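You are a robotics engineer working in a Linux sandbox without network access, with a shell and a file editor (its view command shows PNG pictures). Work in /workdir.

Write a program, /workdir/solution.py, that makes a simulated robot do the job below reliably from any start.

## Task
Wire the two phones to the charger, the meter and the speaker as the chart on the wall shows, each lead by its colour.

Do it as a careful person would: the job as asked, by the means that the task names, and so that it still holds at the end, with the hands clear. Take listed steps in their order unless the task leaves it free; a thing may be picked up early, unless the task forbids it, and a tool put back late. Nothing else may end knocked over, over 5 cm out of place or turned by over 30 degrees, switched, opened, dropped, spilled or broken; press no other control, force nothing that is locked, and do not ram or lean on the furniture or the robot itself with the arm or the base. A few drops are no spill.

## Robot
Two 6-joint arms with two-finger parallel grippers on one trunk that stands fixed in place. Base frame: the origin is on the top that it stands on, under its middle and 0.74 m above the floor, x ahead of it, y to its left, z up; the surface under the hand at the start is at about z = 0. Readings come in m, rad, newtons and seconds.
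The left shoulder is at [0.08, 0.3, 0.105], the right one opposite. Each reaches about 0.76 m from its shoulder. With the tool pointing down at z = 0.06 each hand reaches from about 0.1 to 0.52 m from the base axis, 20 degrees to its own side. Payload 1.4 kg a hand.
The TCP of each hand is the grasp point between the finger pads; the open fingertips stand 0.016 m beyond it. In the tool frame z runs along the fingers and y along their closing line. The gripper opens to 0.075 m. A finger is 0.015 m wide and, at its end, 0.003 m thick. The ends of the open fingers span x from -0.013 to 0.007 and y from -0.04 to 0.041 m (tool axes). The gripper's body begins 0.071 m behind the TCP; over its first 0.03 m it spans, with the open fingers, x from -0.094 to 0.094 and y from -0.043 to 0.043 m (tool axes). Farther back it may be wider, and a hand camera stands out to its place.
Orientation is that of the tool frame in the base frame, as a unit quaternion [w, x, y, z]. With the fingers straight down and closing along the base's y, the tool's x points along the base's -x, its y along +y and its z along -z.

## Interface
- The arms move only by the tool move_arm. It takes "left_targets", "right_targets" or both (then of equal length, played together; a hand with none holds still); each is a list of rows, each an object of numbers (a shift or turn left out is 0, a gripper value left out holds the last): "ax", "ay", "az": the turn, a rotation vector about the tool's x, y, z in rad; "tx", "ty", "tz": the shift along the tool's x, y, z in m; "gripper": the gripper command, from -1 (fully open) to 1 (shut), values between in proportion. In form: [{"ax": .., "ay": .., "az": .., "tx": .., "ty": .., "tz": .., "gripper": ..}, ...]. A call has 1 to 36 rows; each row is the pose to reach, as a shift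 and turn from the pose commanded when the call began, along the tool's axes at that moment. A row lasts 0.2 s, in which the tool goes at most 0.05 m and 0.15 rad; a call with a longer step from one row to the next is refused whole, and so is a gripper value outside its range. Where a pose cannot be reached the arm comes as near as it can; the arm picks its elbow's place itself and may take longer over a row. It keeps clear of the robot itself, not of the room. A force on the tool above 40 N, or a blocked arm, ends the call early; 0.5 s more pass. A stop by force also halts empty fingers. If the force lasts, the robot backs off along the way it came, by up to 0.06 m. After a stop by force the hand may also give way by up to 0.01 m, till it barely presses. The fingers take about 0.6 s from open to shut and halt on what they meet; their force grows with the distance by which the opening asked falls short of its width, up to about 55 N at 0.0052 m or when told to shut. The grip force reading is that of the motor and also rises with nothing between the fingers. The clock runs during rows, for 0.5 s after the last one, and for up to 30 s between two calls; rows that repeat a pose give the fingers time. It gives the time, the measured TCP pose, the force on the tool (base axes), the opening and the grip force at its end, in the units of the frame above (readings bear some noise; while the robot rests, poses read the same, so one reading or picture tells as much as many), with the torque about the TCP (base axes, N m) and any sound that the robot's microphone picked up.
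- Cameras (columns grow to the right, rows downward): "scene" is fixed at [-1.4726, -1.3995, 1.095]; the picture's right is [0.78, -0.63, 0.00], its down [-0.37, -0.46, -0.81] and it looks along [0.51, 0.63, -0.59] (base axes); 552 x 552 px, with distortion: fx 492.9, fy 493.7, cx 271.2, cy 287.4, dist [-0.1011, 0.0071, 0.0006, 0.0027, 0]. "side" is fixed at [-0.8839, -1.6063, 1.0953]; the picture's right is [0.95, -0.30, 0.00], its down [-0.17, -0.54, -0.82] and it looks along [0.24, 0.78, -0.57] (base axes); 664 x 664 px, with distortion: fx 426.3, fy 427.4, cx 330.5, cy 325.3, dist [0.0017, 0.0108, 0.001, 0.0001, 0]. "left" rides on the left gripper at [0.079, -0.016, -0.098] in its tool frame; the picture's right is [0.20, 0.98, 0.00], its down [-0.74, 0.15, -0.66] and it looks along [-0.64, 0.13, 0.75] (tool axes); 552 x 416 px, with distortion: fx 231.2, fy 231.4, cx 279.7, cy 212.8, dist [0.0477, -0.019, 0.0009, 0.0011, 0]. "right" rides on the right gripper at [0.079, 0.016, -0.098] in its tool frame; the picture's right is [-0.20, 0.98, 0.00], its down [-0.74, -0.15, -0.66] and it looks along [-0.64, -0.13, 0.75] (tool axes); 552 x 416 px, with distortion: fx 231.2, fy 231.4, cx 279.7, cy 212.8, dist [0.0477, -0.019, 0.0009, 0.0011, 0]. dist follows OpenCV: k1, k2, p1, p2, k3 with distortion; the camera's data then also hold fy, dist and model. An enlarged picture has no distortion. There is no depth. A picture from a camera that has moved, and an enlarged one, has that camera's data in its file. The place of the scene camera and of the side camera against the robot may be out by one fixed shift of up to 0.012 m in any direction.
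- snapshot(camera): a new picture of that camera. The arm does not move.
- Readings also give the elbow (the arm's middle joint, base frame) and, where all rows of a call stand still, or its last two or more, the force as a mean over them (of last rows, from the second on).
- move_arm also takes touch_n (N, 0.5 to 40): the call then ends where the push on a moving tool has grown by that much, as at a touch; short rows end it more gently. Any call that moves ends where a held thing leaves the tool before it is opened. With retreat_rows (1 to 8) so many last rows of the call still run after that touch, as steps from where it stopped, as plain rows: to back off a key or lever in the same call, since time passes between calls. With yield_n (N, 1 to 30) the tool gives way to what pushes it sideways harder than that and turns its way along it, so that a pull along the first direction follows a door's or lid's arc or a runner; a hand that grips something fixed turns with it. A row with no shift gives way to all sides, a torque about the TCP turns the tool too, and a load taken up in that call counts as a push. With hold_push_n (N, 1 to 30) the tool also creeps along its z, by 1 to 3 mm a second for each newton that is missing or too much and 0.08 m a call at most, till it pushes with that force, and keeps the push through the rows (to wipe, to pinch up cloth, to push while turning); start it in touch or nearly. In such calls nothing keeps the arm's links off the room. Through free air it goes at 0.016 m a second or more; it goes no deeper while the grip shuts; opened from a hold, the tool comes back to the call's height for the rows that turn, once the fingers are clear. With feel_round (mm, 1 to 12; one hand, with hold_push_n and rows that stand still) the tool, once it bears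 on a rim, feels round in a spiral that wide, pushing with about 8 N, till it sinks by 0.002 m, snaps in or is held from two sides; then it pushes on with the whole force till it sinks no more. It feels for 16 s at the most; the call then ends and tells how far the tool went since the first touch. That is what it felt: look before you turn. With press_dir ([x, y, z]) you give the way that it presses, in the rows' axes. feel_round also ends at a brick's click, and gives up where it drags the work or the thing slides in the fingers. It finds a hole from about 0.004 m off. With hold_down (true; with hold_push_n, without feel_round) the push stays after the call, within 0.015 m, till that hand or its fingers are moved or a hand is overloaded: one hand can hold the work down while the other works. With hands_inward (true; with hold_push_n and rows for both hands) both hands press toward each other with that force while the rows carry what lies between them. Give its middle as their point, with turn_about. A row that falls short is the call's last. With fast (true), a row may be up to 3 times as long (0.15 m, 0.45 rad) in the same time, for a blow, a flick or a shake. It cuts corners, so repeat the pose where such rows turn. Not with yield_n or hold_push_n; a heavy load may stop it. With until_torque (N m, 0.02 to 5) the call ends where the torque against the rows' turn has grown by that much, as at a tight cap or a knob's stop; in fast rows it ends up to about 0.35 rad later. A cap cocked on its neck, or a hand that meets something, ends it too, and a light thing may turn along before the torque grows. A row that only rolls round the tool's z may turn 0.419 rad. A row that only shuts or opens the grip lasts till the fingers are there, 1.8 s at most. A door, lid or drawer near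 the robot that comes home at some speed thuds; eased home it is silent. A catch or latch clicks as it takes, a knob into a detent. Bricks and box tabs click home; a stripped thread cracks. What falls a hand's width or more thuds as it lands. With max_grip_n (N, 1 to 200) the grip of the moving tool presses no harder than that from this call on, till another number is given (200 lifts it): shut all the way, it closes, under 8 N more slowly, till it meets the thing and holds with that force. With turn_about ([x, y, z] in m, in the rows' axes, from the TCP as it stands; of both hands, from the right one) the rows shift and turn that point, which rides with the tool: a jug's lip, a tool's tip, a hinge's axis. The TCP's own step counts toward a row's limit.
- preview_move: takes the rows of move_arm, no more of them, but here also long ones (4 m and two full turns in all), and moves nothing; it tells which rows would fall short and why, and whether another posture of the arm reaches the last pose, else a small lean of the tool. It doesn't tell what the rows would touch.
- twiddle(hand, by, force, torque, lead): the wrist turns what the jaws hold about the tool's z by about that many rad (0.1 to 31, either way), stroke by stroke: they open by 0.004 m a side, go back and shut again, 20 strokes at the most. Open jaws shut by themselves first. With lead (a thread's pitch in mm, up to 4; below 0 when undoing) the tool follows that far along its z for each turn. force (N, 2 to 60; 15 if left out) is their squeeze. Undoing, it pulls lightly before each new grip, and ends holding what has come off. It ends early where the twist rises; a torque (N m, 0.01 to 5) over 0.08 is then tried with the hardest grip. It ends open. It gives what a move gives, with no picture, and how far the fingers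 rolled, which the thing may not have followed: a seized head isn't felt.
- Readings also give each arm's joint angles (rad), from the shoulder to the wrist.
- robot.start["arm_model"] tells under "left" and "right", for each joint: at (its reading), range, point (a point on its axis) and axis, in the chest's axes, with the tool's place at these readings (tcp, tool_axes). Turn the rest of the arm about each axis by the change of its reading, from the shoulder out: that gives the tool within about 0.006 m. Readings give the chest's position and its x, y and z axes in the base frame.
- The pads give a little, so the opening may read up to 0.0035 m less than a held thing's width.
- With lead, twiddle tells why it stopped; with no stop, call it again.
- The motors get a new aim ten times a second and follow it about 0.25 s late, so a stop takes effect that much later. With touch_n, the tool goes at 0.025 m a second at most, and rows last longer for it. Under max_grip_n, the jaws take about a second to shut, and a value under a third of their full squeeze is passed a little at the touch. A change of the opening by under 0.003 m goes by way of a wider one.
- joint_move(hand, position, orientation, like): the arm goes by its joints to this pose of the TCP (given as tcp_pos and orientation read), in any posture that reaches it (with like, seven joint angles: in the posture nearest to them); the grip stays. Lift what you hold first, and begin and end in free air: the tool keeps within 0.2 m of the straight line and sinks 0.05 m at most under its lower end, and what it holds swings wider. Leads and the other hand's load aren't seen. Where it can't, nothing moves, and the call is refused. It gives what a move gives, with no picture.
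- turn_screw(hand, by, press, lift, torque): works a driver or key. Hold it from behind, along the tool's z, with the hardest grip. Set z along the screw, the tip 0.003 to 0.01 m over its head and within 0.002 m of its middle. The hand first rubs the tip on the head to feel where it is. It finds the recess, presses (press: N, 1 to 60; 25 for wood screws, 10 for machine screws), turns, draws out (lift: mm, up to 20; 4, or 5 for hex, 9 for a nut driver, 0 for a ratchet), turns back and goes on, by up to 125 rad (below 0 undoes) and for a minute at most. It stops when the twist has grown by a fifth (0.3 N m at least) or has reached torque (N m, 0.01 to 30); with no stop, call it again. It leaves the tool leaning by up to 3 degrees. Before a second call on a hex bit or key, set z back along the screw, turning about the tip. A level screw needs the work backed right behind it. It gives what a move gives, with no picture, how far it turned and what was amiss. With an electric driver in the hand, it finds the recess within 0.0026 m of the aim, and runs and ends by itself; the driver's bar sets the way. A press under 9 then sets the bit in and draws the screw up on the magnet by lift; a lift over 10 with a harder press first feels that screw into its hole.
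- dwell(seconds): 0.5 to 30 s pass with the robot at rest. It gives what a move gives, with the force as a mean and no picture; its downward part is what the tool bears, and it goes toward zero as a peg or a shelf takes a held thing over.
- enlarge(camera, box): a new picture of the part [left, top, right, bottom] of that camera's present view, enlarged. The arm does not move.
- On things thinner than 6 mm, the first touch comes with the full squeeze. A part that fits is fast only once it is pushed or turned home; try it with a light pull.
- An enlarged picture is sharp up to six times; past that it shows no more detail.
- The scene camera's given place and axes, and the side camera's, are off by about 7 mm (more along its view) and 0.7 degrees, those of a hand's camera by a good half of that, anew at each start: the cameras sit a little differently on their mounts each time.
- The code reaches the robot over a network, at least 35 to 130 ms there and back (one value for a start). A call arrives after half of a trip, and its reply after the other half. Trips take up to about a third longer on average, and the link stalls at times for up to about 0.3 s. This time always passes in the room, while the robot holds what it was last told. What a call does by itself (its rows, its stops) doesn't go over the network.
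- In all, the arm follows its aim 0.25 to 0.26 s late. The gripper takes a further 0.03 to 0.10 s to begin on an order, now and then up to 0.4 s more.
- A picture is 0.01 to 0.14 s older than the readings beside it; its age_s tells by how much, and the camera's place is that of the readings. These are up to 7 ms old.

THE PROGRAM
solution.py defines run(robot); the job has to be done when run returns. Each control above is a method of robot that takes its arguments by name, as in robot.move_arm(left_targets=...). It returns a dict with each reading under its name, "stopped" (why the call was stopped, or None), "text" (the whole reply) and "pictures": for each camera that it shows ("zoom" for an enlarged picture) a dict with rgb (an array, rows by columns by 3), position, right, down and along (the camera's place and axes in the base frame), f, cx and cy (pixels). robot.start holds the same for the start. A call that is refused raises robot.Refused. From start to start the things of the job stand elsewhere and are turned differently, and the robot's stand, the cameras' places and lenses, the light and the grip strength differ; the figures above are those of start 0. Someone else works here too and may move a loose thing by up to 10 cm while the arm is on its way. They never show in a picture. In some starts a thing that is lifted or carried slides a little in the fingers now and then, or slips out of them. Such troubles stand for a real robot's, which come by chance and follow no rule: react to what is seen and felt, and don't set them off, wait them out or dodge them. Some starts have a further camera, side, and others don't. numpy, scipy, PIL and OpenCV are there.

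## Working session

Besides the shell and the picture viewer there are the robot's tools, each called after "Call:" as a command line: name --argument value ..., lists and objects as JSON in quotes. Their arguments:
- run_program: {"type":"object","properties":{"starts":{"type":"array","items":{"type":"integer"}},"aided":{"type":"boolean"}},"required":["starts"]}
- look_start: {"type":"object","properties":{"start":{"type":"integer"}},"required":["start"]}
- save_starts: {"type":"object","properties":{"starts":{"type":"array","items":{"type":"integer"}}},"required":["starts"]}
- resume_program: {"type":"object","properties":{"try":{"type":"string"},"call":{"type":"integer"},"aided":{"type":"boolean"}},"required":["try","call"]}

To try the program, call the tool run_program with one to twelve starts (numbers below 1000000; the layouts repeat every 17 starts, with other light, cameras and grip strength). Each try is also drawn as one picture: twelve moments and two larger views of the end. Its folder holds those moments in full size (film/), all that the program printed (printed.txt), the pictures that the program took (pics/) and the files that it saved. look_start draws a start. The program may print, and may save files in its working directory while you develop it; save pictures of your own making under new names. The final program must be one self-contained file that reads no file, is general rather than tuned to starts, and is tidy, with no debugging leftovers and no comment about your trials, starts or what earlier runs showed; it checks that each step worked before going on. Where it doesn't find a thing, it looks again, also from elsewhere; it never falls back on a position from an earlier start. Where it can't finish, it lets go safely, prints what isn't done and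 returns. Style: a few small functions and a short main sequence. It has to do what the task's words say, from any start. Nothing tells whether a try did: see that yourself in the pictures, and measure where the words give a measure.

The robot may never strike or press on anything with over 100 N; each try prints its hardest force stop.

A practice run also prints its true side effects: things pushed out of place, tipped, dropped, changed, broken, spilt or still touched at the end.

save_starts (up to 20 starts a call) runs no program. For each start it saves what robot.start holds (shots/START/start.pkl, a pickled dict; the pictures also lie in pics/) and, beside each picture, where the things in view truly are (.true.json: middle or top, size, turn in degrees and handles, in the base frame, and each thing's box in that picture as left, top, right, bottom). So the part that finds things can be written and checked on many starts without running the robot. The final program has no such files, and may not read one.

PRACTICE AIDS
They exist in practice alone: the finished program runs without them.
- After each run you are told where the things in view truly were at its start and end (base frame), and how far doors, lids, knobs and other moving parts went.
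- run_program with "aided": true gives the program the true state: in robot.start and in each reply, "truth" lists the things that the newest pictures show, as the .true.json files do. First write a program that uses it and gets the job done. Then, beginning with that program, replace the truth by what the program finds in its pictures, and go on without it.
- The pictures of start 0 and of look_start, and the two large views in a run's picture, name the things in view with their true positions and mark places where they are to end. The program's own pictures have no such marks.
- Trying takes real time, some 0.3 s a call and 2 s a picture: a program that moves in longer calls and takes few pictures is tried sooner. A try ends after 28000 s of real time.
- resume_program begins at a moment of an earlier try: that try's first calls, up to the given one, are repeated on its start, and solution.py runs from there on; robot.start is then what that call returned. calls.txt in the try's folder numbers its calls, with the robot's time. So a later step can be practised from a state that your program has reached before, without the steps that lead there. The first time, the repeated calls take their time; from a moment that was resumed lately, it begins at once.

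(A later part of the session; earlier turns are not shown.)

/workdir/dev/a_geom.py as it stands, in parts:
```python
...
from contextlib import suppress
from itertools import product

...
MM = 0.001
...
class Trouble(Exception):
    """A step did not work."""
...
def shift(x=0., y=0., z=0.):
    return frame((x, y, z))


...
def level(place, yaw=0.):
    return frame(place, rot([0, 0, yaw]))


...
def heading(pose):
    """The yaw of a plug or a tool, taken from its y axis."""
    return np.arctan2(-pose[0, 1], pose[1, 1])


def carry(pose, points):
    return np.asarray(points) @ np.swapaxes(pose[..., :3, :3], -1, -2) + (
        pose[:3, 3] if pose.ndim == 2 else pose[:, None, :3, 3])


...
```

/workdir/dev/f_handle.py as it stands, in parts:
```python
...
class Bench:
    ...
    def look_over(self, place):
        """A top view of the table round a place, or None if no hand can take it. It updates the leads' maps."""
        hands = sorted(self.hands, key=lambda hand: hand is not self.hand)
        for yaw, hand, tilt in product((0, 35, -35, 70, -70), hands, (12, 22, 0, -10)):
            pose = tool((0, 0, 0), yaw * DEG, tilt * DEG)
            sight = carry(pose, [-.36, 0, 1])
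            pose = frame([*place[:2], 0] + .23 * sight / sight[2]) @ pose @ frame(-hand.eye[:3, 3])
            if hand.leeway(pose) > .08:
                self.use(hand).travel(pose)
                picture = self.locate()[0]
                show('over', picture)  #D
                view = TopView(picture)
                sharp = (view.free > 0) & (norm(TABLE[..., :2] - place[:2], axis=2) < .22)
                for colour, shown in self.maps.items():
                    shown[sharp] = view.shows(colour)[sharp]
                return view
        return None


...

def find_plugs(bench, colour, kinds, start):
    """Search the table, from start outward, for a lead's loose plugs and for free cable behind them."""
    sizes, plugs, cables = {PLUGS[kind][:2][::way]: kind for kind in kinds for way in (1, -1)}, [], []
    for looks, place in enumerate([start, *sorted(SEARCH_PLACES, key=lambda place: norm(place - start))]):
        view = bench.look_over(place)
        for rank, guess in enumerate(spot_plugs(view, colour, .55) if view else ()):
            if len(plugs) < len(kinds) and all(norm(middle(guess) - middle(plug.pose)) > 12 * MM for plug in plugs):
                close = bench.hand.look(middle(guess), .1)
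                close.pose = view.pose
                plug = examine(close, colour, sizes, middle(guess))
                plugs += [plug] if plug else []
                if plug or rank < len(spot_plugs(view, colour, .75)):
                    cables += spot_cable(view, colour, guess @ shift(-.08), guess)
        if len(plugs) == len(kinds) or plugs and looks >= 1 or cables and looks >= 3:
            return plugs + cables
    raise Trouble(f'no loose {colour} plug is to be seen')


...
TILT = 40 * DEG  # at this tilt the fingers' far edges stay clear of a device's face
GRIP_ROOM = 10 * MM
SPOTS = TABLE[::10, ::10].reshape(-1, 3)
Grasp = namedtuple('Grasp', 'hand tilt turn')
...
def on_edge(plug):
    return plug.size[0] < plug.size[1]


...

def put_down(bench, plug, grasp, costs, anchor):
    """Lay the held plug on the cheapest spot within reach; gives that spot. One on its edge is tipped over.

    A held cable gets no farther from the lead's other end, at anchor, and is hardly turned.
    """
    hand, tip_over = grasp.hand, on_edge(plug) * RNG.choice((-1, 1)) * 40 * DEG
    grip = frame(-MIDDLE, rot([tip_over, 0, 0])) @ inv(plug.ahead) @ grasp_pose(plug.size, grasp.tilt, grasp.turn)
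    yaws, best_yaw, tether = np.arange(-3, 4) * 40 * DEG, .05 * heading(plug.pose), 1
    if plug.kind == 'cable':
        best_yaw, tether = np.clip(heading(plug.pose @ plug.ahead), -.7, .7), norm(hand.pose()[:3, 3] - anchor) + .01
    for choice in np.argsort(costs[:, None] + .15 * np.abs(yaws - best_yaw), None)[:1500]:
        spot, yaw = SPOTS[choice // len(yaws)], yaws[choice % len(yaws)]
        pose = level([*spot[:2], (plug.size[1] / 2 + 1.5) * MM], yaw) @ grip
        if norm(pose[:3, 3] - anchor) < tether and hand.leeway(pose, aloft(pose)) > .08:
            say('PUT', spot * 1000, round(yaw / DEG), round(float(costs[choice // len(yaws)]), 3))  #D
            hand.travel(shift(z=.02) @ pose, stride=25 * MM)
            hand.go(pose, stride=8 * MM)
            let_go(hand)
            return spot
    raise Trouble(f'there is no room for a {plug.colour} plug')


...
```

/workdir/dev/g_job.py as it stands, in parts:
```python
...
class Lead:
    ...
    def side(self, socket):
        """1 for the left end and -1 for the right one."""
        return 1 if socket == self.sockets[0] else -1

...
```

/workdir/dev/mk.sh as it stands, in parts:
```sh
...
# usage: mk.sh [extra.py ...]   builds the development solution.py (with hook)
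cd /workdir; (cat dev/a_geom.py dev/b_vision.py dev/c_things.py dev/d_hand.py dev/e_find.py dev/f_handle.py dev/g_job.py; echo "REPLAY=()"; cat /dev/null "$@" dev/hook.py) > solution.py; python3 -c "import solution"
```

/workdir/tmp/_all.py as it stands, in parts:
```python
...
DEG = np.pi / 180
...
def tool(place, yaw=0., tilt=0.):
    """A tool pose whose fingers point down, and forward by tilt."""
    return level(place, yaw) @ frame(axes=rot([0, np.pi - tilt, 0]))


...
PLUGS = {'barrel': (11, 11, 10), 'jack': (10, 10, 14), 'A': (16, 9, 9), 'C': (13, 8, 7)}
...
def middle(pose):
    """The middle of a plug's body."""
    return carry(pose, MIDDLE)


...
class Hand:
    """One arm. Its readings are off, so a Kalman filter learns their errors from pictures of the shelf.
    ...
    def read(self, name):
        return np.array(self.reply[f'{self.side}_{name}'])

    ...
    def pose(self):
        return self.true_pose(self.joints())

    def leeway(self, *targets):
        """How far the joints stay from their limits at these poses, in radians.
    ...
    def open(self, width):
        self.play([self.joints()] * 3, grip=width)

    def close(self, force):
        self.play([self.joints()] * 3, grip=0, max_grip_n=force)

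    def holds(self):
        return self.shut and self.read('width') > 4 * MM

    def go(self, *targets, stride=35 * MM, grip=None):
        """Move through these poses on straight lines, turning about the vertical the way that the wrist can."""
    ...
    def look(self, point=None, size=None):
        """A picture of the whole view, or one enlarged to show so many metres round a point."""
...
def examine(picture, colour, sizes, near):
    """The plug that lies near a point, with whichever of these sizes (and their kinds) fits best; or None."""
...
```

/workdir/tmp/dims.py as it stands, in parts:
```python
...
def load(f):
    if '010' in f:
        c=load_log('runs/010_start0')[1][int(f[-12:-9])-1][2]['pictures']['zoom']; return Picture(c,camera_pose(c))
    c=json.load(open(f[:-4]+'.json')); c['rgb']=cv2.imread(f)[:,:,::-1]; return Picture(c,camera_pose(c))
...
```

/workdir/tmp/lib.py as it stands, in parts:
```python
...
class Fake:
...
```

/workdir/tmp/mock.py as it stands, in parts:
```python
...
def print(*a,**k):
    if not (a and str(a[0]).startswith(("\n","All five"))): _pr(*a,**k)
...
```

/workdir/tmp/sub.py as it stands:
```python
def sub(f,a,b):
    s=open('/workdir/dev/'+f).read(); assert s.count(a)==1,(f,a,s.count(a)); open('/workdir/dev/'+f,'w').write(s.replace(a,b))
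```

```bash
cd /workdir; ls runs/022_start41 | grep -E "d(3[1-4]|4[2-9]|5|6)" | tr '\n' ' '; cat tmp/mm.py; tail -30 runs/022_start41/printed.txt | cut -c1-300
```

```text
d311_over.jpg d314_over.jpg d316_over.jpg d317_examine.jpg d318_examine.jpg d321_examine.jpg d325_over.jpg d326_examine.jpg d328_over.jpg d330_cable.jpg d334_shut.jpg d344_over.jpg d346_over.jpg d349_over.jpg d423_over.jpg d425_over.jpg d428_over.jpg d431_over.jpg d432_examine.jpg d433_examine.jpg d435_examine.jpg d439_over.jpg d440_examine.jpg d441_examine.jpg d443_examine.jpg d447_shut.jpg d459_over.jpg d460_examine.jpg d461_examine.jpg d463_examine.jpg d467_shut.jpg d478_over.jpg d479_examine.jpg d480_examine.jpg d481_examine.jpg d483_over.jpg d484_examine.jpg d486_examine.jpg d490_shut.jpg d501_over.jpg d502_examine.jpg d503_examine.jpg d505_examine.jpg d509_over.jpg d510_examine.jpg d511_examine.jpg d513_examine.jpg d517_shut.jpg d528_over.jpg d529_examine.jpg d530_examine.jpg d532_over.jpg d533_examine.jpg d534_examine.jpg d536_examine.jpg d540_shut.jpg d551_over.jpg d552_inspect.jpg d555_over.jpg d556_inspect.jpg d557_inspect.jpg d558_inspect.jpg d560_over.jpg d561_inspect.jpg d562_inspect.jpg d563_inspect.jpg d564_inspect.jpg d566_over.jpg d568_over.jpg d571_over.jpg d573_over.jpg d574_examine.jpg d575_examine.jpg d577_over.jpg d578_examine.jpg d580_examine.jpg d584_shut.jpg d595_over.jpg d596_examine.jpg d597_examine.jpg d599_examine.jpg d603_over.jpg d604_examine.jpg d605_examine.jpg d607_cable.jpg d611_shut.jpg d621_over.jpg d622_examine.jpg d623_examine.jpg d625_over.jpg d626_examine.jpg d628_examine.jpg d632_over.jpg d633_examine.jpg d635_over.jpg d636_examine.jpg d638_examine.jpg d642_shut.jpg d653_over.jpg d654_examine.jpg d655_examine.jpg d657_examine.jpg d661_over.jpg d662_examine.jpg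 d663_examine.jpg d664_examine.jpg d666_over.jpg d667_examine.jpg d669_examine.jpg d673_over.jpg d674_inspect.jpg d677_over.jpg d678_inspect.jpg d679_inspect.jpg d680_inspect.jpg d682_over.jpg d683_inspect.jpg d684_inspect.jpg d685_inspect.jpg d686_inspect.jpg import sys,cv2,numpy as np,json,os
# usage: mm.py out cols cell files...   (hand pictures are turned upright)
out=sys.argv[1]; cols=int(sys.argv[2]); cell=int(sys.argv[3]); fs=[f for f in sys.argv[4:] if os.path.exists(f)]
ims=[]
for f in fs:
    im=cv2.imread(f)
    j=f[:-4]+'.json'
    if os.path.exists(j):
        c=json.load(open(j))
        if 'down' in c and c['down'][2]>0: im=np.rot90(im,2)
    s=cell/max(im.shape[:2])
    im=cv2.resize(im,None,fx=s,fy=s,interpolation=cv2.INTER_AREA if s<1 else cv2.INTER_CUBIC)
    im=np.ascontiguousarray(im)
    p=f.split('/')
    cv2.putText(im,(p[1][:3]+' ' if p[0]=='runs' else '')+p[-1][:-4],(4,14),0,0.45,(0,255,255),1)
    ims.append(im)
rows=[]
for i in range(0,len(ims),cols):
    g=ims[i:i+cols]; h=max(x.shape[0] for x in g)
    r=np.zeros((h,cell*cols,3),np.uint8)
    for k,x in enumerate(g): r[:x.shape[0],k*cell:k*cell+x.shape[1]]=x
    rows.append(r)
cv2.imwrite(out,np.vstack(rows))
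[664]   examine purple (8, 13) [-92.6 -184.3 6.5 | -2.7 -7.2 78.2] 0.44
[666]   shelf 0 0.8 179 [-0.5 0.9 -0.6 | -0.2 -0.0 0.0]
[667]   examine purple (16, 9) [-84.8 -183.8 5.1 | 4.7 2.4 77.0] 0.35
[667]   examine purple (9, 16) [-89.2 -183.4 9.9 | 3.5 -8.6 80.7] 0.34
[667]   examine purple (13, 8) [-86.2 -182.9 4.8 | 1.8 -0.8 77.4] 0.43
[667]   examine purple (8, 13) [-91.0 -184.7 6.7 | -20.8 -21.5 75.9] 0.8
[667]   side purple [-127.2 -270.7 2.0 | 0.0 0.0 10.0] 346 0
[667]   side purple [-185.0 -273.4 2.0 | 0.0 0.0 -40.0] 274 0
[667]   side purple [-158.0 -275.0 2.0 | 0.0 0.0 0.0] 274 0
[667]   side purple [-103.2 -268.7 2.0 | 0.0 0.0 10.0] 346 0
[667]   side purple [-127.0 -273.0 2.0 | 0.0 0.0 0.0] 346 0
[667] MOVE purple pink phone USB (8, 13) [-91.0 -184.7 6.7 | -20.8 -21.5 75.9] False right 22 0 cost 1.76 [ -80. -180.] 1075.8
[669]   examine purple (8, 13) [-95.8 -183.7 6.3 | 2.6 4.6 84.4] 0.35
Trying again: a purple plug is no longer where it was
[673]   shelf 0 0.88 242 [0.6 0.5 0.3 | -0.0 -0.1 -0.1]
[674] inspect meter IN [-0.3 0.1 0.6 | 0.3 0.0 0.6] 1.0 87
[677]   shelf 0 0.87 344 [0.1 -0.6 -0.5 | -0.2 -0.3 -0.1]
[678] inspect charger 2 [-0.4 0.5 1.7 | 0.4 -0.3 0.2] 1.0 94
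[679] inspect charger 5 V [-0.2 0.6 1.1 | -0.9 -0.3 0.1] 0.99 88
[680] inspect charger 1 [0.4 0.3 0.9 | 0.4 -0.7 -0.1] 0.94 65
[682]   shelf 0 0.86 175 [1.0 0.0 -1.1 | -0.0 -0.4 -0.2]
[683] inspect speaker 5 V [-0.7 0.2 0.0 | -0.1 -0.2 0.5] 1.0 45
[684] inspect speaker AUX [-0.6 0.1 0.0 | 0.6 -0.4 0.1] 0.76 41
[685] inspect white phone jack [0.3 0.5 0.8 | -0.3 -0.8 0.3] 0.76 84
[686] inspect white phone USB [-0.4 0.4 0.4 | -0.3 0.2 -0.0] 0.86 87
Not plugged in: meter OUT, pink phone USB



                                                                                                                                                                                                                                                                                                            
```

```bash
cd /workdir; R=runs/022_start41; python3 tmp/mm.py tmp/m.jpg 3 460 $R/d316_over.jpg $R/d344_over.jpg $R/d431_over.jpg $R/d459_over.jpg $R/d478_over.jpg $R/d501_over.jpg $R/d528_over.jpg $R/d573_over.jpg $R/d661_over.jpg
```

```text
(no output)
```

View /workdir/tmp/m.jpg

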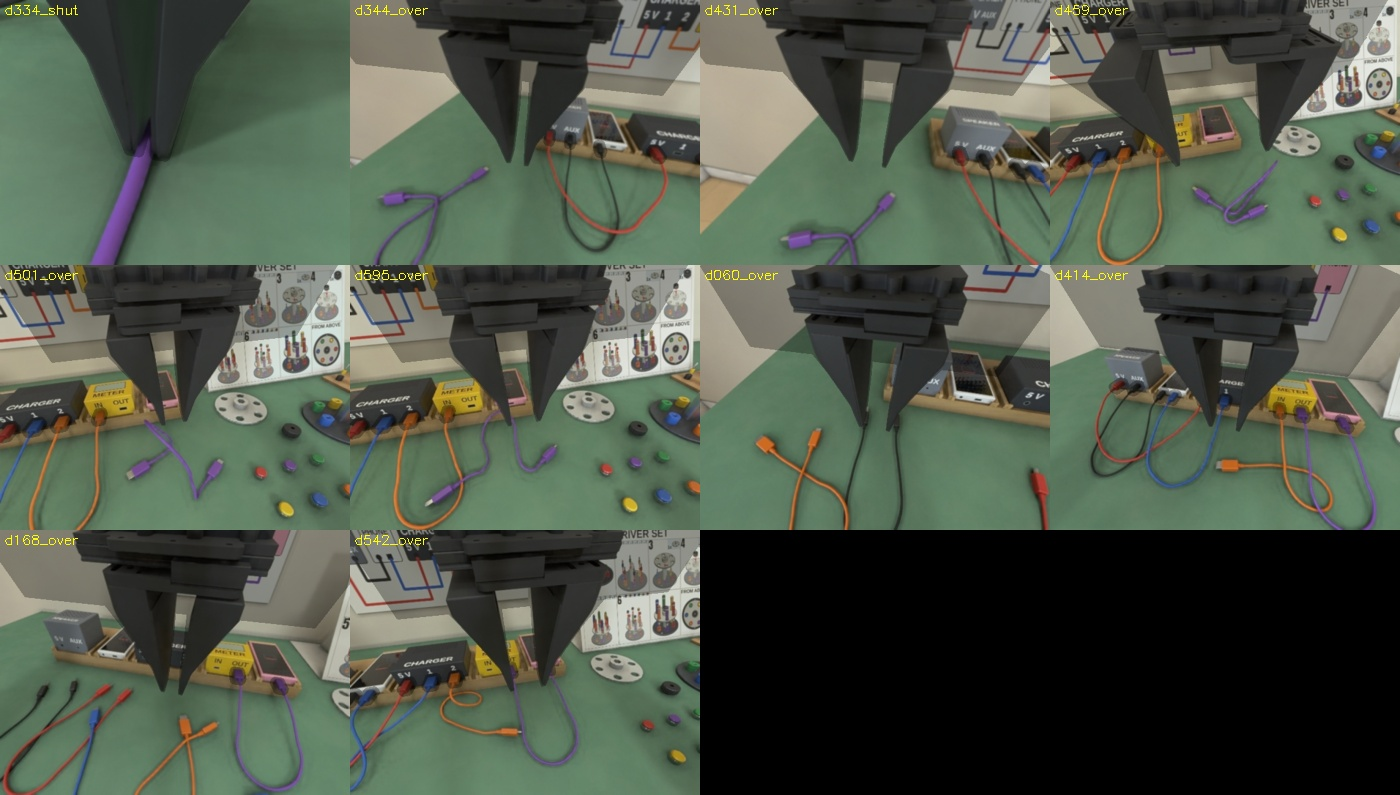

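```bash
cd /workdir
cat tmp/feas.py; cat tmp/mock.py; cat tmp/mockall.sh; cat tmp/lib.py; grep RESULT runs/021_start16/printed.txt | cut -c1-200 | head -20
```

```text
exec(open('/workdir/tmp/lib.py').read())
h=Hand(Fake(pickle.load(open('shots/11/start.pkl','rb'))),'left'); h.errors[18:]=0
for yaw in (-40,0,40):
    print('heading',yaw,'  y=',' '.join('%3d'%y for y in range(-20,61,4)))
    for x in np.arange(.40,.21,-.02):
        row=''
        for y in np.arange(-.2,.61,.04):
            pose=level([x,y,.005],yaw*DEG)@frame(-MIDDLE)@grasp_pose((10,10))
            l=h.leeway(pose,aloft(pose)); row+='   .' if l<=.08 else '%4d'%(l*100)
        print('x %.2f         '%x,row)
exec(open('/workdir/tmp/lib.py').read())
import json,glob
VERB=len(sys.argv)>1
def layout(s):
    things={}
    for f in glob.glob(f'shots/{s}/pics/*.true.json'):
        for t in json.load(open(f))['things']: things[(t['name'],tuple(t['centre']))]=t
    ref={'test speaker':(.035,.175),'charge meter':(.03,-.166),'pink phone':(.067,-.263),'bench charger':(.045,-.04)}
    o=[np.array(t['centre'][:2])-ref[t['name']] for t in things.values() if t['name'] in ref][0]
    P={}
    for c in LEAD_COLOURS:
        L=[t for t in things.values() if t['name']==c+' lead']
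        if L:
            k=np.array(L[0]['corners'])[:,:2]-o; k=k[np.argsort(k[:,0])]; d=unit(k[2:].mean(0)-k[:2].mean(0)); m=k[2:].mean(0)+.022*d
            n=np.array([-d[1],d[0]]); P[c]=[level([*(m+sg*.027*n),.005],np.arctan2(d[1],d[0]))@frame(-MIDDLE) for sg in (1,-1)]
        else:
            y={'blue':-.265,'orange':.08}[c]; P[c]=[level([-.12,y+sg*.027,.005]) for sg in (1,-1)]
    return o,P
COL=dict(zip(SOCKETS,('red','black','black','blue','red','blue','orange','orange','purple','purple')))
class Mock:
    Refused=KeyError
    def __init__(s,start): s.start=start; s.r=dict(start); s.t=0; s.calls=0; s.pics=0; s.lim=9
    def move_arm(s,max_grip_n=None,**k):
        (key,rows),=k.items(); side=key.split('_')[0]; h=H[side]; assert 1<=len(rows)<=36
        base=h.reading(); last=np.eye(4); q=h.joints()
        for r in rows:
            p=nudge(np.array([r[k] for k in ROW_KEYS])); g=gap(last,p); assert norm(g[:3])<.05 and norm(g[3:])<.15,g; last=p
            q=h.solve(base@p,lambda j:h.forward(j)[0],q); s.lim=min(s.lim,*(q-h.limits[:,0]),*(h.limits[:,1]-q))
            if 'gripper' in r: s.r[side+'_width']=(1-r['gripper'])/2*.075 or W['size'][0]*MM-.0005
        p=base@last; s.r=dict(s.r); s.r[side+'_tcp_pos']=p[:3,3]; s.r[side+'_orientation']=np.roll(Rotation.from_matrix(p[:3,:3]).as_quat(),1)
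        s.r[side+'_joint angles']=np.insert(q,2,0); s.t+=.2*len(rows)+.7; s.r['clock']=round(s.t); s.r['stopped']=None; s.calls+=1
        return s.r
class Pic:
    def __init__(s,pose): s.pose=pose; s.free=np.zeros((4,4),np.float32); s.hsv=np.zeros((4,4,3),np.float32)
    def cover(s,*a): pass
    def pixels(s,p): return p[...,:2]*0
    def match(s,*a): return [1]
def look(s,*a): R.pics+=1; return Pic(s.pose()@s.eye)
Hand.look=look; Hand.hide_fingers=lambda s,p,*a:p; Hand.calibrate_eye=lambda s:None
see_shelf=lambda h,p:True; show=lambda *a:None; chart_colours=lambda p:tuple(COL.values())
LOG=[]
Mock.dwell=lambda s,**k:s.r
_pr=print
def print(*a,**k):
    if not (a and str(a[0]).startswith(("\n","All five"))): _pr(*a,**k)
def say(*a):
    if a[0] in('MOVE','PUT','ORDER'): LOG.append(a)
    if VERB and a[0] in('MOVE','PUT','ORDER','SEATED','WAY'): print(*a)
def px(p): return tuple(((np.array(p)[:2]-TABLE[0,0,:2])/MM).astype(int)[::-1].tolist())
_TV=TopView
class TopView:
    pixels=staticmethod(_TV.pixels)
    def __init__(s,p): s.pose=p.pose; s.free=np.ones(TABLE.shape[:2])
    def shows(s,c):
        m=np.zeros(TABLE.shape[:2],np.float32); ends=[]
        for n in SOCKETS:
            if COL[n]==c:
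                w=socket_pose(n) if n in B.seated else W[n]
                cv2.line(m,px(carry(w,[0,0,0])),px(carry(w,[-.18,0,0])),1,4); cv2.line(m,px(carry(w,[0,0,0])),px(carry(w,[-.026,0,0])),1,12); ends.append(px(carry(w,[-.19,0,0])))
        cv2.line(m,*ends,1,4); return m
def spot_plugs(p,c,least): return [W[n] for n in SOCKETS if COL[n]==c and n not in B.seated]
def spot_cable(*a): return []
def examine(p,c,kinds,near):
    n=min((n for n in SOCKETS if COL[n]==c and n not in B.seated),key=lambda n:norm(middle(W[n])-near)); k=SOCKETS[n][1]; return Plug(c,k,PLUGS[k][:2],W[n])
def fit(shape,pics,prior,*a): return prior,None,1.
crowded=lambda *a:False
inspect=lambda *a:None
_push=push
def push(bench,tip,seat,pose):
    def loc(*a):
        bench.hand.heard='snap'; p=bench.hand.look(); p.pose=shift(.004)@p.pose; return p,True
    bench.locate=loc; ok=_push(bench,tip,seat,pose); del bench.locate; return ok
_mp=make_move
def make_move(bench,lead,m):
    W['size']=m.plug.size
    _mp(bench,lead,m); W[m.socket]=level([*(lead.place if m.landing is None else 2*lead.place-m.landing)[:2],.004])@frame(-MIDDLE)
    if m.landing is not None: W[lead.other(m.socket)]=level([*m.landing[:2],.004],-lead.side(m.socket)*.6)@frame(-MIDDLE)
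_hp=high_pose
def high_pose(hand,place):
    p=_hp(hand,place)
    if p is None: print('   no high pose',hand.side,place+hand.errors[18:])
    else: say('WAY',place,round(heading(p)/DEG),round(np.arccos(-p[2,2])/DEG))
    return p
_reach=Hand.reach
def reach(s,t,j):
    try: return _reach(s,t,j)
    except Trouble:
        print("   REACH",[f.name+":%d"%f.lineno for f in traceback.extract_stack()[-5:-1]],s.side,fmt(t),j.round(2),"from",fmt(s.pose()),"leeway",s.leeway(t)); raise
Hand.reach=reach
_B=Bench.__init__
def init(s,robot):
    global H,B; _B(s,robot); H={h.side:h for h in s.hands}; B=s
    for h in s.hands: h.errors[18:20]=O
Bench.__init__=init
VERB=len(sys.argv)==2
for s in map(int,sys.argv[1:] or range(17)):
    O,P=layout(s); W={}
    for c in P:
        for n,p in zip([n for n in SOCKETS if COL[n]==c],P[c]): W[n]=p
    R=Mock(pickle.load(open(f'shots/{s}/start.pkl','rb'))); LOG.clear(); t=time.time(); _main(R)
    print(s,'t',round(R.t),'calls',R.calls,'pics',R.pics,'lim %.2f'%R.lim,'cpu %.0f'%(time.time()-t),' '.join((a[1][:3]+('' if a[5] else '>')+a[6][0]+('' if a[10] is None else '%s%s(%d,%d)'%(SOCKETS[a[2]][1][0],a[9][5:],*a[10]))) if a[0]=='MOVE' else '(%d,%d,%d)'%(a[1][0],a[1][1],a[2]) if a[0]=='PUT' else '|' for a in LOG))
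cd /workdir; (python3 tmp/mock.py 0 1 2 3 4 5 6 7 > tmp/mock_a.txt 2>&1 & sleep 2; python3 tmp/mock.py 8 9 10 11 12 13 14 15 16 > tmp/mock_b.txt 2>&1; wait); cat tmp/mock_a.txt tmp/mock_b.txt | sed 's/calls.*lim/lim/; s/cpu [0-9]* //' | cut -c1-300
import sys,os; os.chdir('/workdir')
FILES=[f for f in ('a_geom.py','b_vision.py','c_things.py','d_hand.py','e_find.py','f_handle.py','g_job.py') if os.path.exists('dev/'+f)]
src='def run(r):pass\n'+''.join(open('dev/'+f).read() for f in FILES)+'\nREPLAY=()\n'+open('dev/hook.py').read()
open('tmp/_all.py','w').write(src)
exec(compile(src,'tmp/_all.py','exec'))
class Fake:
    def __init__(s,start): s.start=start
def montage(ims,cols,cell=460,out='tmp/a.png'):
    ims=[cv2.resize(i,(cell,int(cell*i.shape[0]/i.shape[1])),interpolation=cv2.INTER_AREA) for i in ims]
    h=max(i.shape[0] for i in ims); r=np.zeros((h*-(-len(ims)//cols),cell*cols,3),np.uint8)
    for k,i in enumerate(ims): r[k//cols*h:k//cols*h+i.shape[0],k%cols*cell:k%cols*cell+cell]=i
    cv2.imwrite(out,r)
def load_fits(run):
    start,log=pickle.load(open(run+'/log.pkl','rb')); fits=pickle.load(open(run+'/fits.pkl','rb'))
    def pic(f):
        shot=dict(log[f['n']-1][2]['pictures']['zoom']); shot['rgb']=cv2.imdecode(shot['rgb'],1)
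        p=Picture(shot,f['pose'].copy(),f['gains']); p.free=np.unpackbits(f['free'])[:p.free.size].reshape(p.free.shape).astype(np.float32); return p
    return fits,pic
def load_shown(run,*names):
    start,log=pickle.load(open('runs/'+run+'/log.pkl','rb')); out=[]
    for f in pickle.load(open('runs/'+run+'/shown.pkl','rb')):
        if f['name'] in names:
            shot=dict(log[f['n']-1][2]['pictures']['zoom']); shot['rgb']=cv2.imdecode(shot['rgb'],1)
            p=Picture(shot,f['pose'].copy(),f['gains']); p.free=np.unpackbits(f['free'])[:p.free.size].reshape(p.free.shape).astype(np.float32); p.n=f['n']; p.info=f; p.run=run; out.append(p)
    return out
[49] RESULT A [(-14, 50), (-33, 40), (-42, 40)] [([-122.0, 166.0, 5.0], 40.0)] [[[-206, 72, 3], [-182, 17, 4], [-39, 90, 36], [-139, 151, 5]]]
[55] RESULT B [(-64, 75), (-83, 40), (-92, 40)] [([-85.0, 182.0, 4.0], 23.0)] [[[-206, 109, 3], [-194, 61, 1], [-40, 89, 39], [-106, 173, 4]]]
[61] RESULT C [(-14, 50), (-29, 40), (-37, 40)] [([-108.0, 180.0, 4.0], 27.0)] [[[-206, 108, 3], [-194, 46, 0], [-39, 89, 38], [-128, 170, 4]]]
[67] RESULT D [(-64, 75), (-79, 45), (-87, 40)] [([-83.0, 188.0, 3.0], 20.0)] [[[-207, 120, 3], [-197, 71, 2], [-41, 91, 38], [-104, 180, 3]]]
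[73] RESULT E [(-12, 50), (-25, 40), (-31, 20)] [([-83.0, 178.0, 4.0], 16.0)] [[[-208, 114, 3], [-197, 66, 1], [-41, 92, 35], [-105, 172, 4]]]
[79] RESULT F [(-3, 50), (-24, 40), (-33, 40)] [([-109.0, 212.0, 4.0], 41.0)] [[[-211, 103, 3], [-182, 59, 0], [-39, 89, 36], [-126, 197, 4]]]
[85] RESULT G [(-59, 70), (-76, 45), (-85, 40)] [([-73.0, 202.0, 4.0], 19.0)] [[[-204, 131, 2], [-190, 84, 4], [-40, 92, 37], [-94, 195, 4]]]
[91] RESULT H [(-32, 50), (-19, 40), (-15, 20)] [([-122.0, 98.0, 3.0], 147.0)] [[[-169, 161, 0], [-37, 152, 44], [-37, 152, 44], [-187, 221, 38]]]
[98] RESULT I [(18, 70), (31, 45), (35, 40)] [([-124.0, 53.0, 3.0], 132.0)] [[[-195, 191, 39], [-138, 71, 3], [-42, 147, 47], [-194, 192, 31]]]
[104] RESULT J [(-32, 50), (-29, 40), (-29, 20)] [([-122.0, 94.0, 3.0], 177.0)] [[[-179, 152, 0], [-39, 148, 44], [-39, 148, 44], [-195, 209, 38]]]
[110] RESULT A [(-14, 50), (-33, 40), (-42, 40)] [([-114.0, 159.0, 5.0], 31.0)] [[[-205, 67, 3], [-182, 17, 4], [-40, 90, 37], [-134, 148, 4]]]
[116] RESULT B [(-64, 75), (-83, 40), (-92, 40)] [([-85.0, 179.0, 3.0], 13.0)] [[[-207, 112, 3], [-195, 64, 0], [-40, 89, 38], [-107, 174, 3]]]
[122] RESULT C [(-14, 50), (-29, 40), (-37, 40)] [([-109.0, 173.0, 4.0], 15.0)] [[[-209, 107, 3], [-193, 46, 0], [-39, 90, 39], [-130, 167, 4]]]
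[128] RESULT D [(-64, 75), (-79, 45), (-87, 40)] [([-85.0, 185.0, 3.0], 11.0)] [[[-207, 119, 3], [-195, 70, 1], [-39, 91, 37], [-107, 181, 3]]]
[134] RESULT E [(-12, 50), (-25, 40), (-31, 20)] [([-85.0, 174.0, 4.0], 6.0)] [[[-207, 117, 3], [-195, 65, 1], [-39, 90, 38], [-108, 172, 4]]]
[140] RESULT F [(-3, 50), (-24, 40), (-33, 40)] [([-109.0, 212.0, 4.0], 33.0)] [[[-212, 104, 3], [-182, 61, 0], [-39, 91, 37], [-128, 199, 4]]]
[146] RESULT G [(-59, 70), (-76, 45), (-85, 40)] [([-73.0, 202.0, 3.0], 11.0)] [[[-205, 129, 3], [-182, 82, 4], [-39, 90, 38], [-95, 197, 3]]]
[152] RESULT H [(-32, 50), (-19, 40), (-15, 20)] [([-101.0, 97.0, 5.0], 267.0)] [[[-183, 196, 6], [-101, 119, 5], [-40, 150, 45], [-159, 225, 1]]]
[159] RESULT I [(18, 70), (31, 45), (35, 40)] [([-125.0, 53.0, 3.0], 130.0)] [[[-159, 96, 3], [-139, 71, 3], [-39, 150, 44], [-192, 193, 34]]]
[165] RESULT J [(-32, 50), (-29, 40), (-29, 20)] [([-123.0, 90.0, 3.0], 238.0)] [[[-177, 146, 0], [-141, 103, 3], [-40, 149, 45], [-194, 210, 34]]]
```

```bash
cd /workdir; cat > tmp/yaws.py <<'E'
exec(open('/workdir/tmp/lib.py').read())
h=Hand(Fake(pickle.load(open('shots/11/start.pkl','rb'))),'left'); h.errors[18:]=0
print(h.limits.round(2).tolist())
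for z in (.46,.38,.27):
  print('z',z,' rel yaw:',*['%4d'%a for a in range(-90,91,15)])
  for x,y in ((.3,.5),(.38,.5),(.3,.3),(.38,.3),(.3,.1),(.38,.1),(.3,-.1),(.38,-.1)):
    away=np.arctan2(y-.3,x-.08); row=''
    for a in range(-90,91,15):
        t=next((t for t in (*range(40,125,5),30,20) if h.leeway(tool((x,y,z),away+a*DEG,t*DEG))>.1),None)
        row+='    .' if t is None else '%5d'%t
    print(' %.2f %5.2f %4d'%(x,y,away/DEG),row)
E
time python3 tmp/yaws.py
```

```text
[[-2.58, 3.02], [-1.54, 2.06], [0.5, 3.05], [-1.54, 1.54], [0.03, 3.11], [-2.06, 2.06]]
z 0.46  rel yaw:  -90  -75  -60  -45  -30  -15    0   15   30   45   60   75   90
 0.30  0.50   42     .    .    .   80   70   70   65   70   75   80    .    .    .
 0.38  0.50   33     .    .  100   80   75   70   70   70   75   80    .    .    .
 0.30  0.30    0     .    .    .    .   75   70   70   70   75    .    .    .    .
 0.38  0.30    0     .    .    .   80   70   70   65   70   70   80    .    .    .
 0.30  0.10  -42     .    .    .   80   75   70   65   70   70   80    .    .    .
 0.38  0.10  -33     .    .    .   80   75   70   70   70   75   80  100    .    .
 0.30 -0.10  -61     .    .   95   90   85   80   80   80   80   85   90    .    .
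 0.38 -0.10  -53     .    .  100   95   90   85   85   85   90   90   95    .    .
z 0.38  rel yaw:  -90  -75  -60  -45  -30  -15    0   15   30   45   60   75   90
 0.30  0.50   42     .    .    .   65   55   50   50   55   60   70    .    .    .
 0.38  0.50   33     .    .   80   65   55   55   50   55   60   65    .    .    .
 0.30  0.30    0     .    .    .    .   65   55   55   55   65    .    .    .    .
 0.38  0.30    0     .    .    .   65   55   50   50   50   55   65    .    .    .
 0.30  0.10  -42     .    .    .   70   60   55   50   50   55   65    .    .    .
 0.38  0.10  -33     .    .    .   65   60   55   50   55   55   65   80    .    .
 0.30 -0.10  -61     .    .   85   75   70   65   60   65   65   75   85    .    .
 0.38 -0.10  -53     .    .   90   80   75   70   70   70   70   80   85    .    .
z 0.27  rel yaw:  -90  -75  -60  -45  -30  -15    0   15   30   45   60   75   90
 0.30  0.50   42     .    .   60   40   40   40   40   40   40   45    .    .    .
 0.38  0.50   33     .    .   55   40   40   40   40   40   40   45   65    .    .
 0.30  0.30    0     .    .    .   50   40   40   40   40   40   50    .    .    .
 0.38  0.30    0     .    .   75   40   40   40   40   40   40   40   75    .    .
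 0.30  0.10  -42     .    .    .   45   40   40   40   40   40   40   60    .    .
 0.38  0.10  -33     .    .   65   45   40   40   40   40   40   40   55    .    .
 0.30 -0.10  -61     .    .   70   50   45   40   40   40   45   50   60    .    .
 0.38 -0.10  -53     .    .   75   60   55   50   50   50   50   60   70    .    .
real	1m9.906s
user	1m9.642s
sys	0m0.132s
```

```bash
cd /workdir; cp -r dev dev_old6; cat tmp/sub.py; cat > tmp/ed1.py <<'E'
exec(open('/workdir/tmp/sub.py').read())
F,G='dev/f_handle.py','dev/g_job.py'
sub(F,'''        hands = sorted(self.hands, key=lambda hand: hand is not self.hand)
''','''        hands = [self.hand] + [hand for hand in self.hands if hand is not self.hand and not self.hand.holds()]
''')
s=open(F).read()
a,b=s.index('def high_pose'),s.index('def put_down')
s=s[:a]+'''def high_poses(hand, side, *places):
    """Poses in the air, with the held plug heading away from the shoulder, or to a side of that, and hardly up."""
    poses = []
    for place in places:
        x, y, _ = place + hand.errors[18:] - hand.points[0]
        options = (tool(place, np.arctan2(y, x) + aside * DEG, tilt * DEG) for aside, tilt in product(
            dict.fromkeys((45 * side, 30 * side, 0, 25, -25)), (*range(40, 105, 5), 30, 20)))
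        poses += islice((pose for pose in options if hand.leeway(pose) > .1), 1)
    if not poses:
        raise Trouble('a place is out of reach')
    return poses


def lift(hand, x, y):
    """Lift the held plug over a place, till its lead hangs clear of the table and of the other leads."""
    x, y = np.clip([x, y], [-.16, -.31], [-.03, .42])
    rise = high_poses(hand, 0, (x, y, .15), (x, y, .25), (x, y, .35), (-.11, y, HANGING_HEIGHT))
    hand.go(shift(z=.035) @ hand.pose(), *rise, stride=25 * MM)


def lay(hand, landing, side):
    """Set the lower plug of a hanging lead on a spot, and draw the lead away to one side.

    The upper plug heads to that side, so that the lower one falls the same way up.
    """
    top, = high_poses(hand, side, (*landing[:2], HANGING_HEIGHT))
    x, y, _ = carry(level(landing, heading(top)), [.04, 0, 0]) - [0, side * .01, 0]
    hand.go(*high_poses(hand, side, (x, y, HANGING_HEIGHT)), stride=20 * MM)
    hand.robot.dwell(seconds=1)
    hand.go(*high_poses(hand, side, (x, y, .38), (x - .04, y + side * .09, .27), (x - .06, y + side * .11, .2)),
            stride=15 * MM)


def twisted(plug):
    return on_edge(plug) or abs(heading(plug.pose @ plug.ahead)) > 75 * DEG


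'''+s[b:]
open(F,'w').write(s)
sub(F,'''GRIP_ROOM = 10 * MM
''','''GRIP_ROOM, HANGING_HEIGHT = 10 * MM, .46
''')
sub(F,'''def find_plugs(bench, colour, kinds, start):
    """Search the table, from start outward, for a lead's loose plugs and for free cable behind them."""
    sizes, plugs, cables = {PLUGS[kind][:2][::way]: kind for kind in kinds for way in (1, -1)}, [], []
''','''def sizes_of(kinds):
    """The sizes of these kinds of plug as they lie, flat or on edge."""
    return {PLUGS[kind][:2][::way]: kind for kind in kinds for way in (1, -1)}


def close_up(bench, view, pose):
    """An enlarged picture of a plug in a view that has just been taken."""
    picture = bench.hand.look(middle(pose), .1)
    picture.pose = view.pose
    return picture


def find_plugs(bench, colour, kinds, start):
    """Search the table, from start outward, for a lead's loose plugs and for free cable behind them."""
    plugs, cables = [], []
''')
sub(F,'''                close = bench.hand.look(middle(guess), .1)
                close.pose = view.pose
                plug = examine(close, colour, sizes, middle(guess))
''','''                plug = examine(close_up(bench, view, guess), colour, sizes_of(kinds), middle(guess))
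''')
sub('dev/a_geom.py','from itertools import product','from itertools import islice, product')
E
python3 tmp/ed1.py
```

```text
def sub(f,a,b):
    s=open('/workdir/dev/'+f).read(); assert s.count(a)==1,(f,a,s.count(a)); open('/workdir/dev/'+f,'w').write(s.replace(a,b))Traceback (most recent call last):
  File "/workdir/tmp/ed1.py", line 3, in <module>
    sub(F,'''        hands = sorted(self.hands, key=lambda hand: hand is not self.hand)
    ~~~^^^^^^^^^^^^^^^^^^^^^^^^^^^^^^^^^^^^^^^^^^^^^^^^^^^^^^^^^^^^^^^^^^^^^^^^^^^^^^^^
    ''','''        hands = [self.hand] + [hand for hand in self.hands if hand is not self.hand and not self.hand.holds()]
    ^^^^^^^^^^^^^^^^^^^^^^^^^^^^^^^^^^^^^^^^^^^^^^^^^^^^^^^^^^^^^^^^^^^^^^^^^^^^^^^^^^^^^^^^^^^^^^^^^^^^^^^^^^^^^^^^^^^^^
    ''')
    ^^^^
  File "<string>", line 2, in sub
FileNotFoundError: [Errno 2] No such file or directory: '/workdir/dev/dev/f_handle.py'
```

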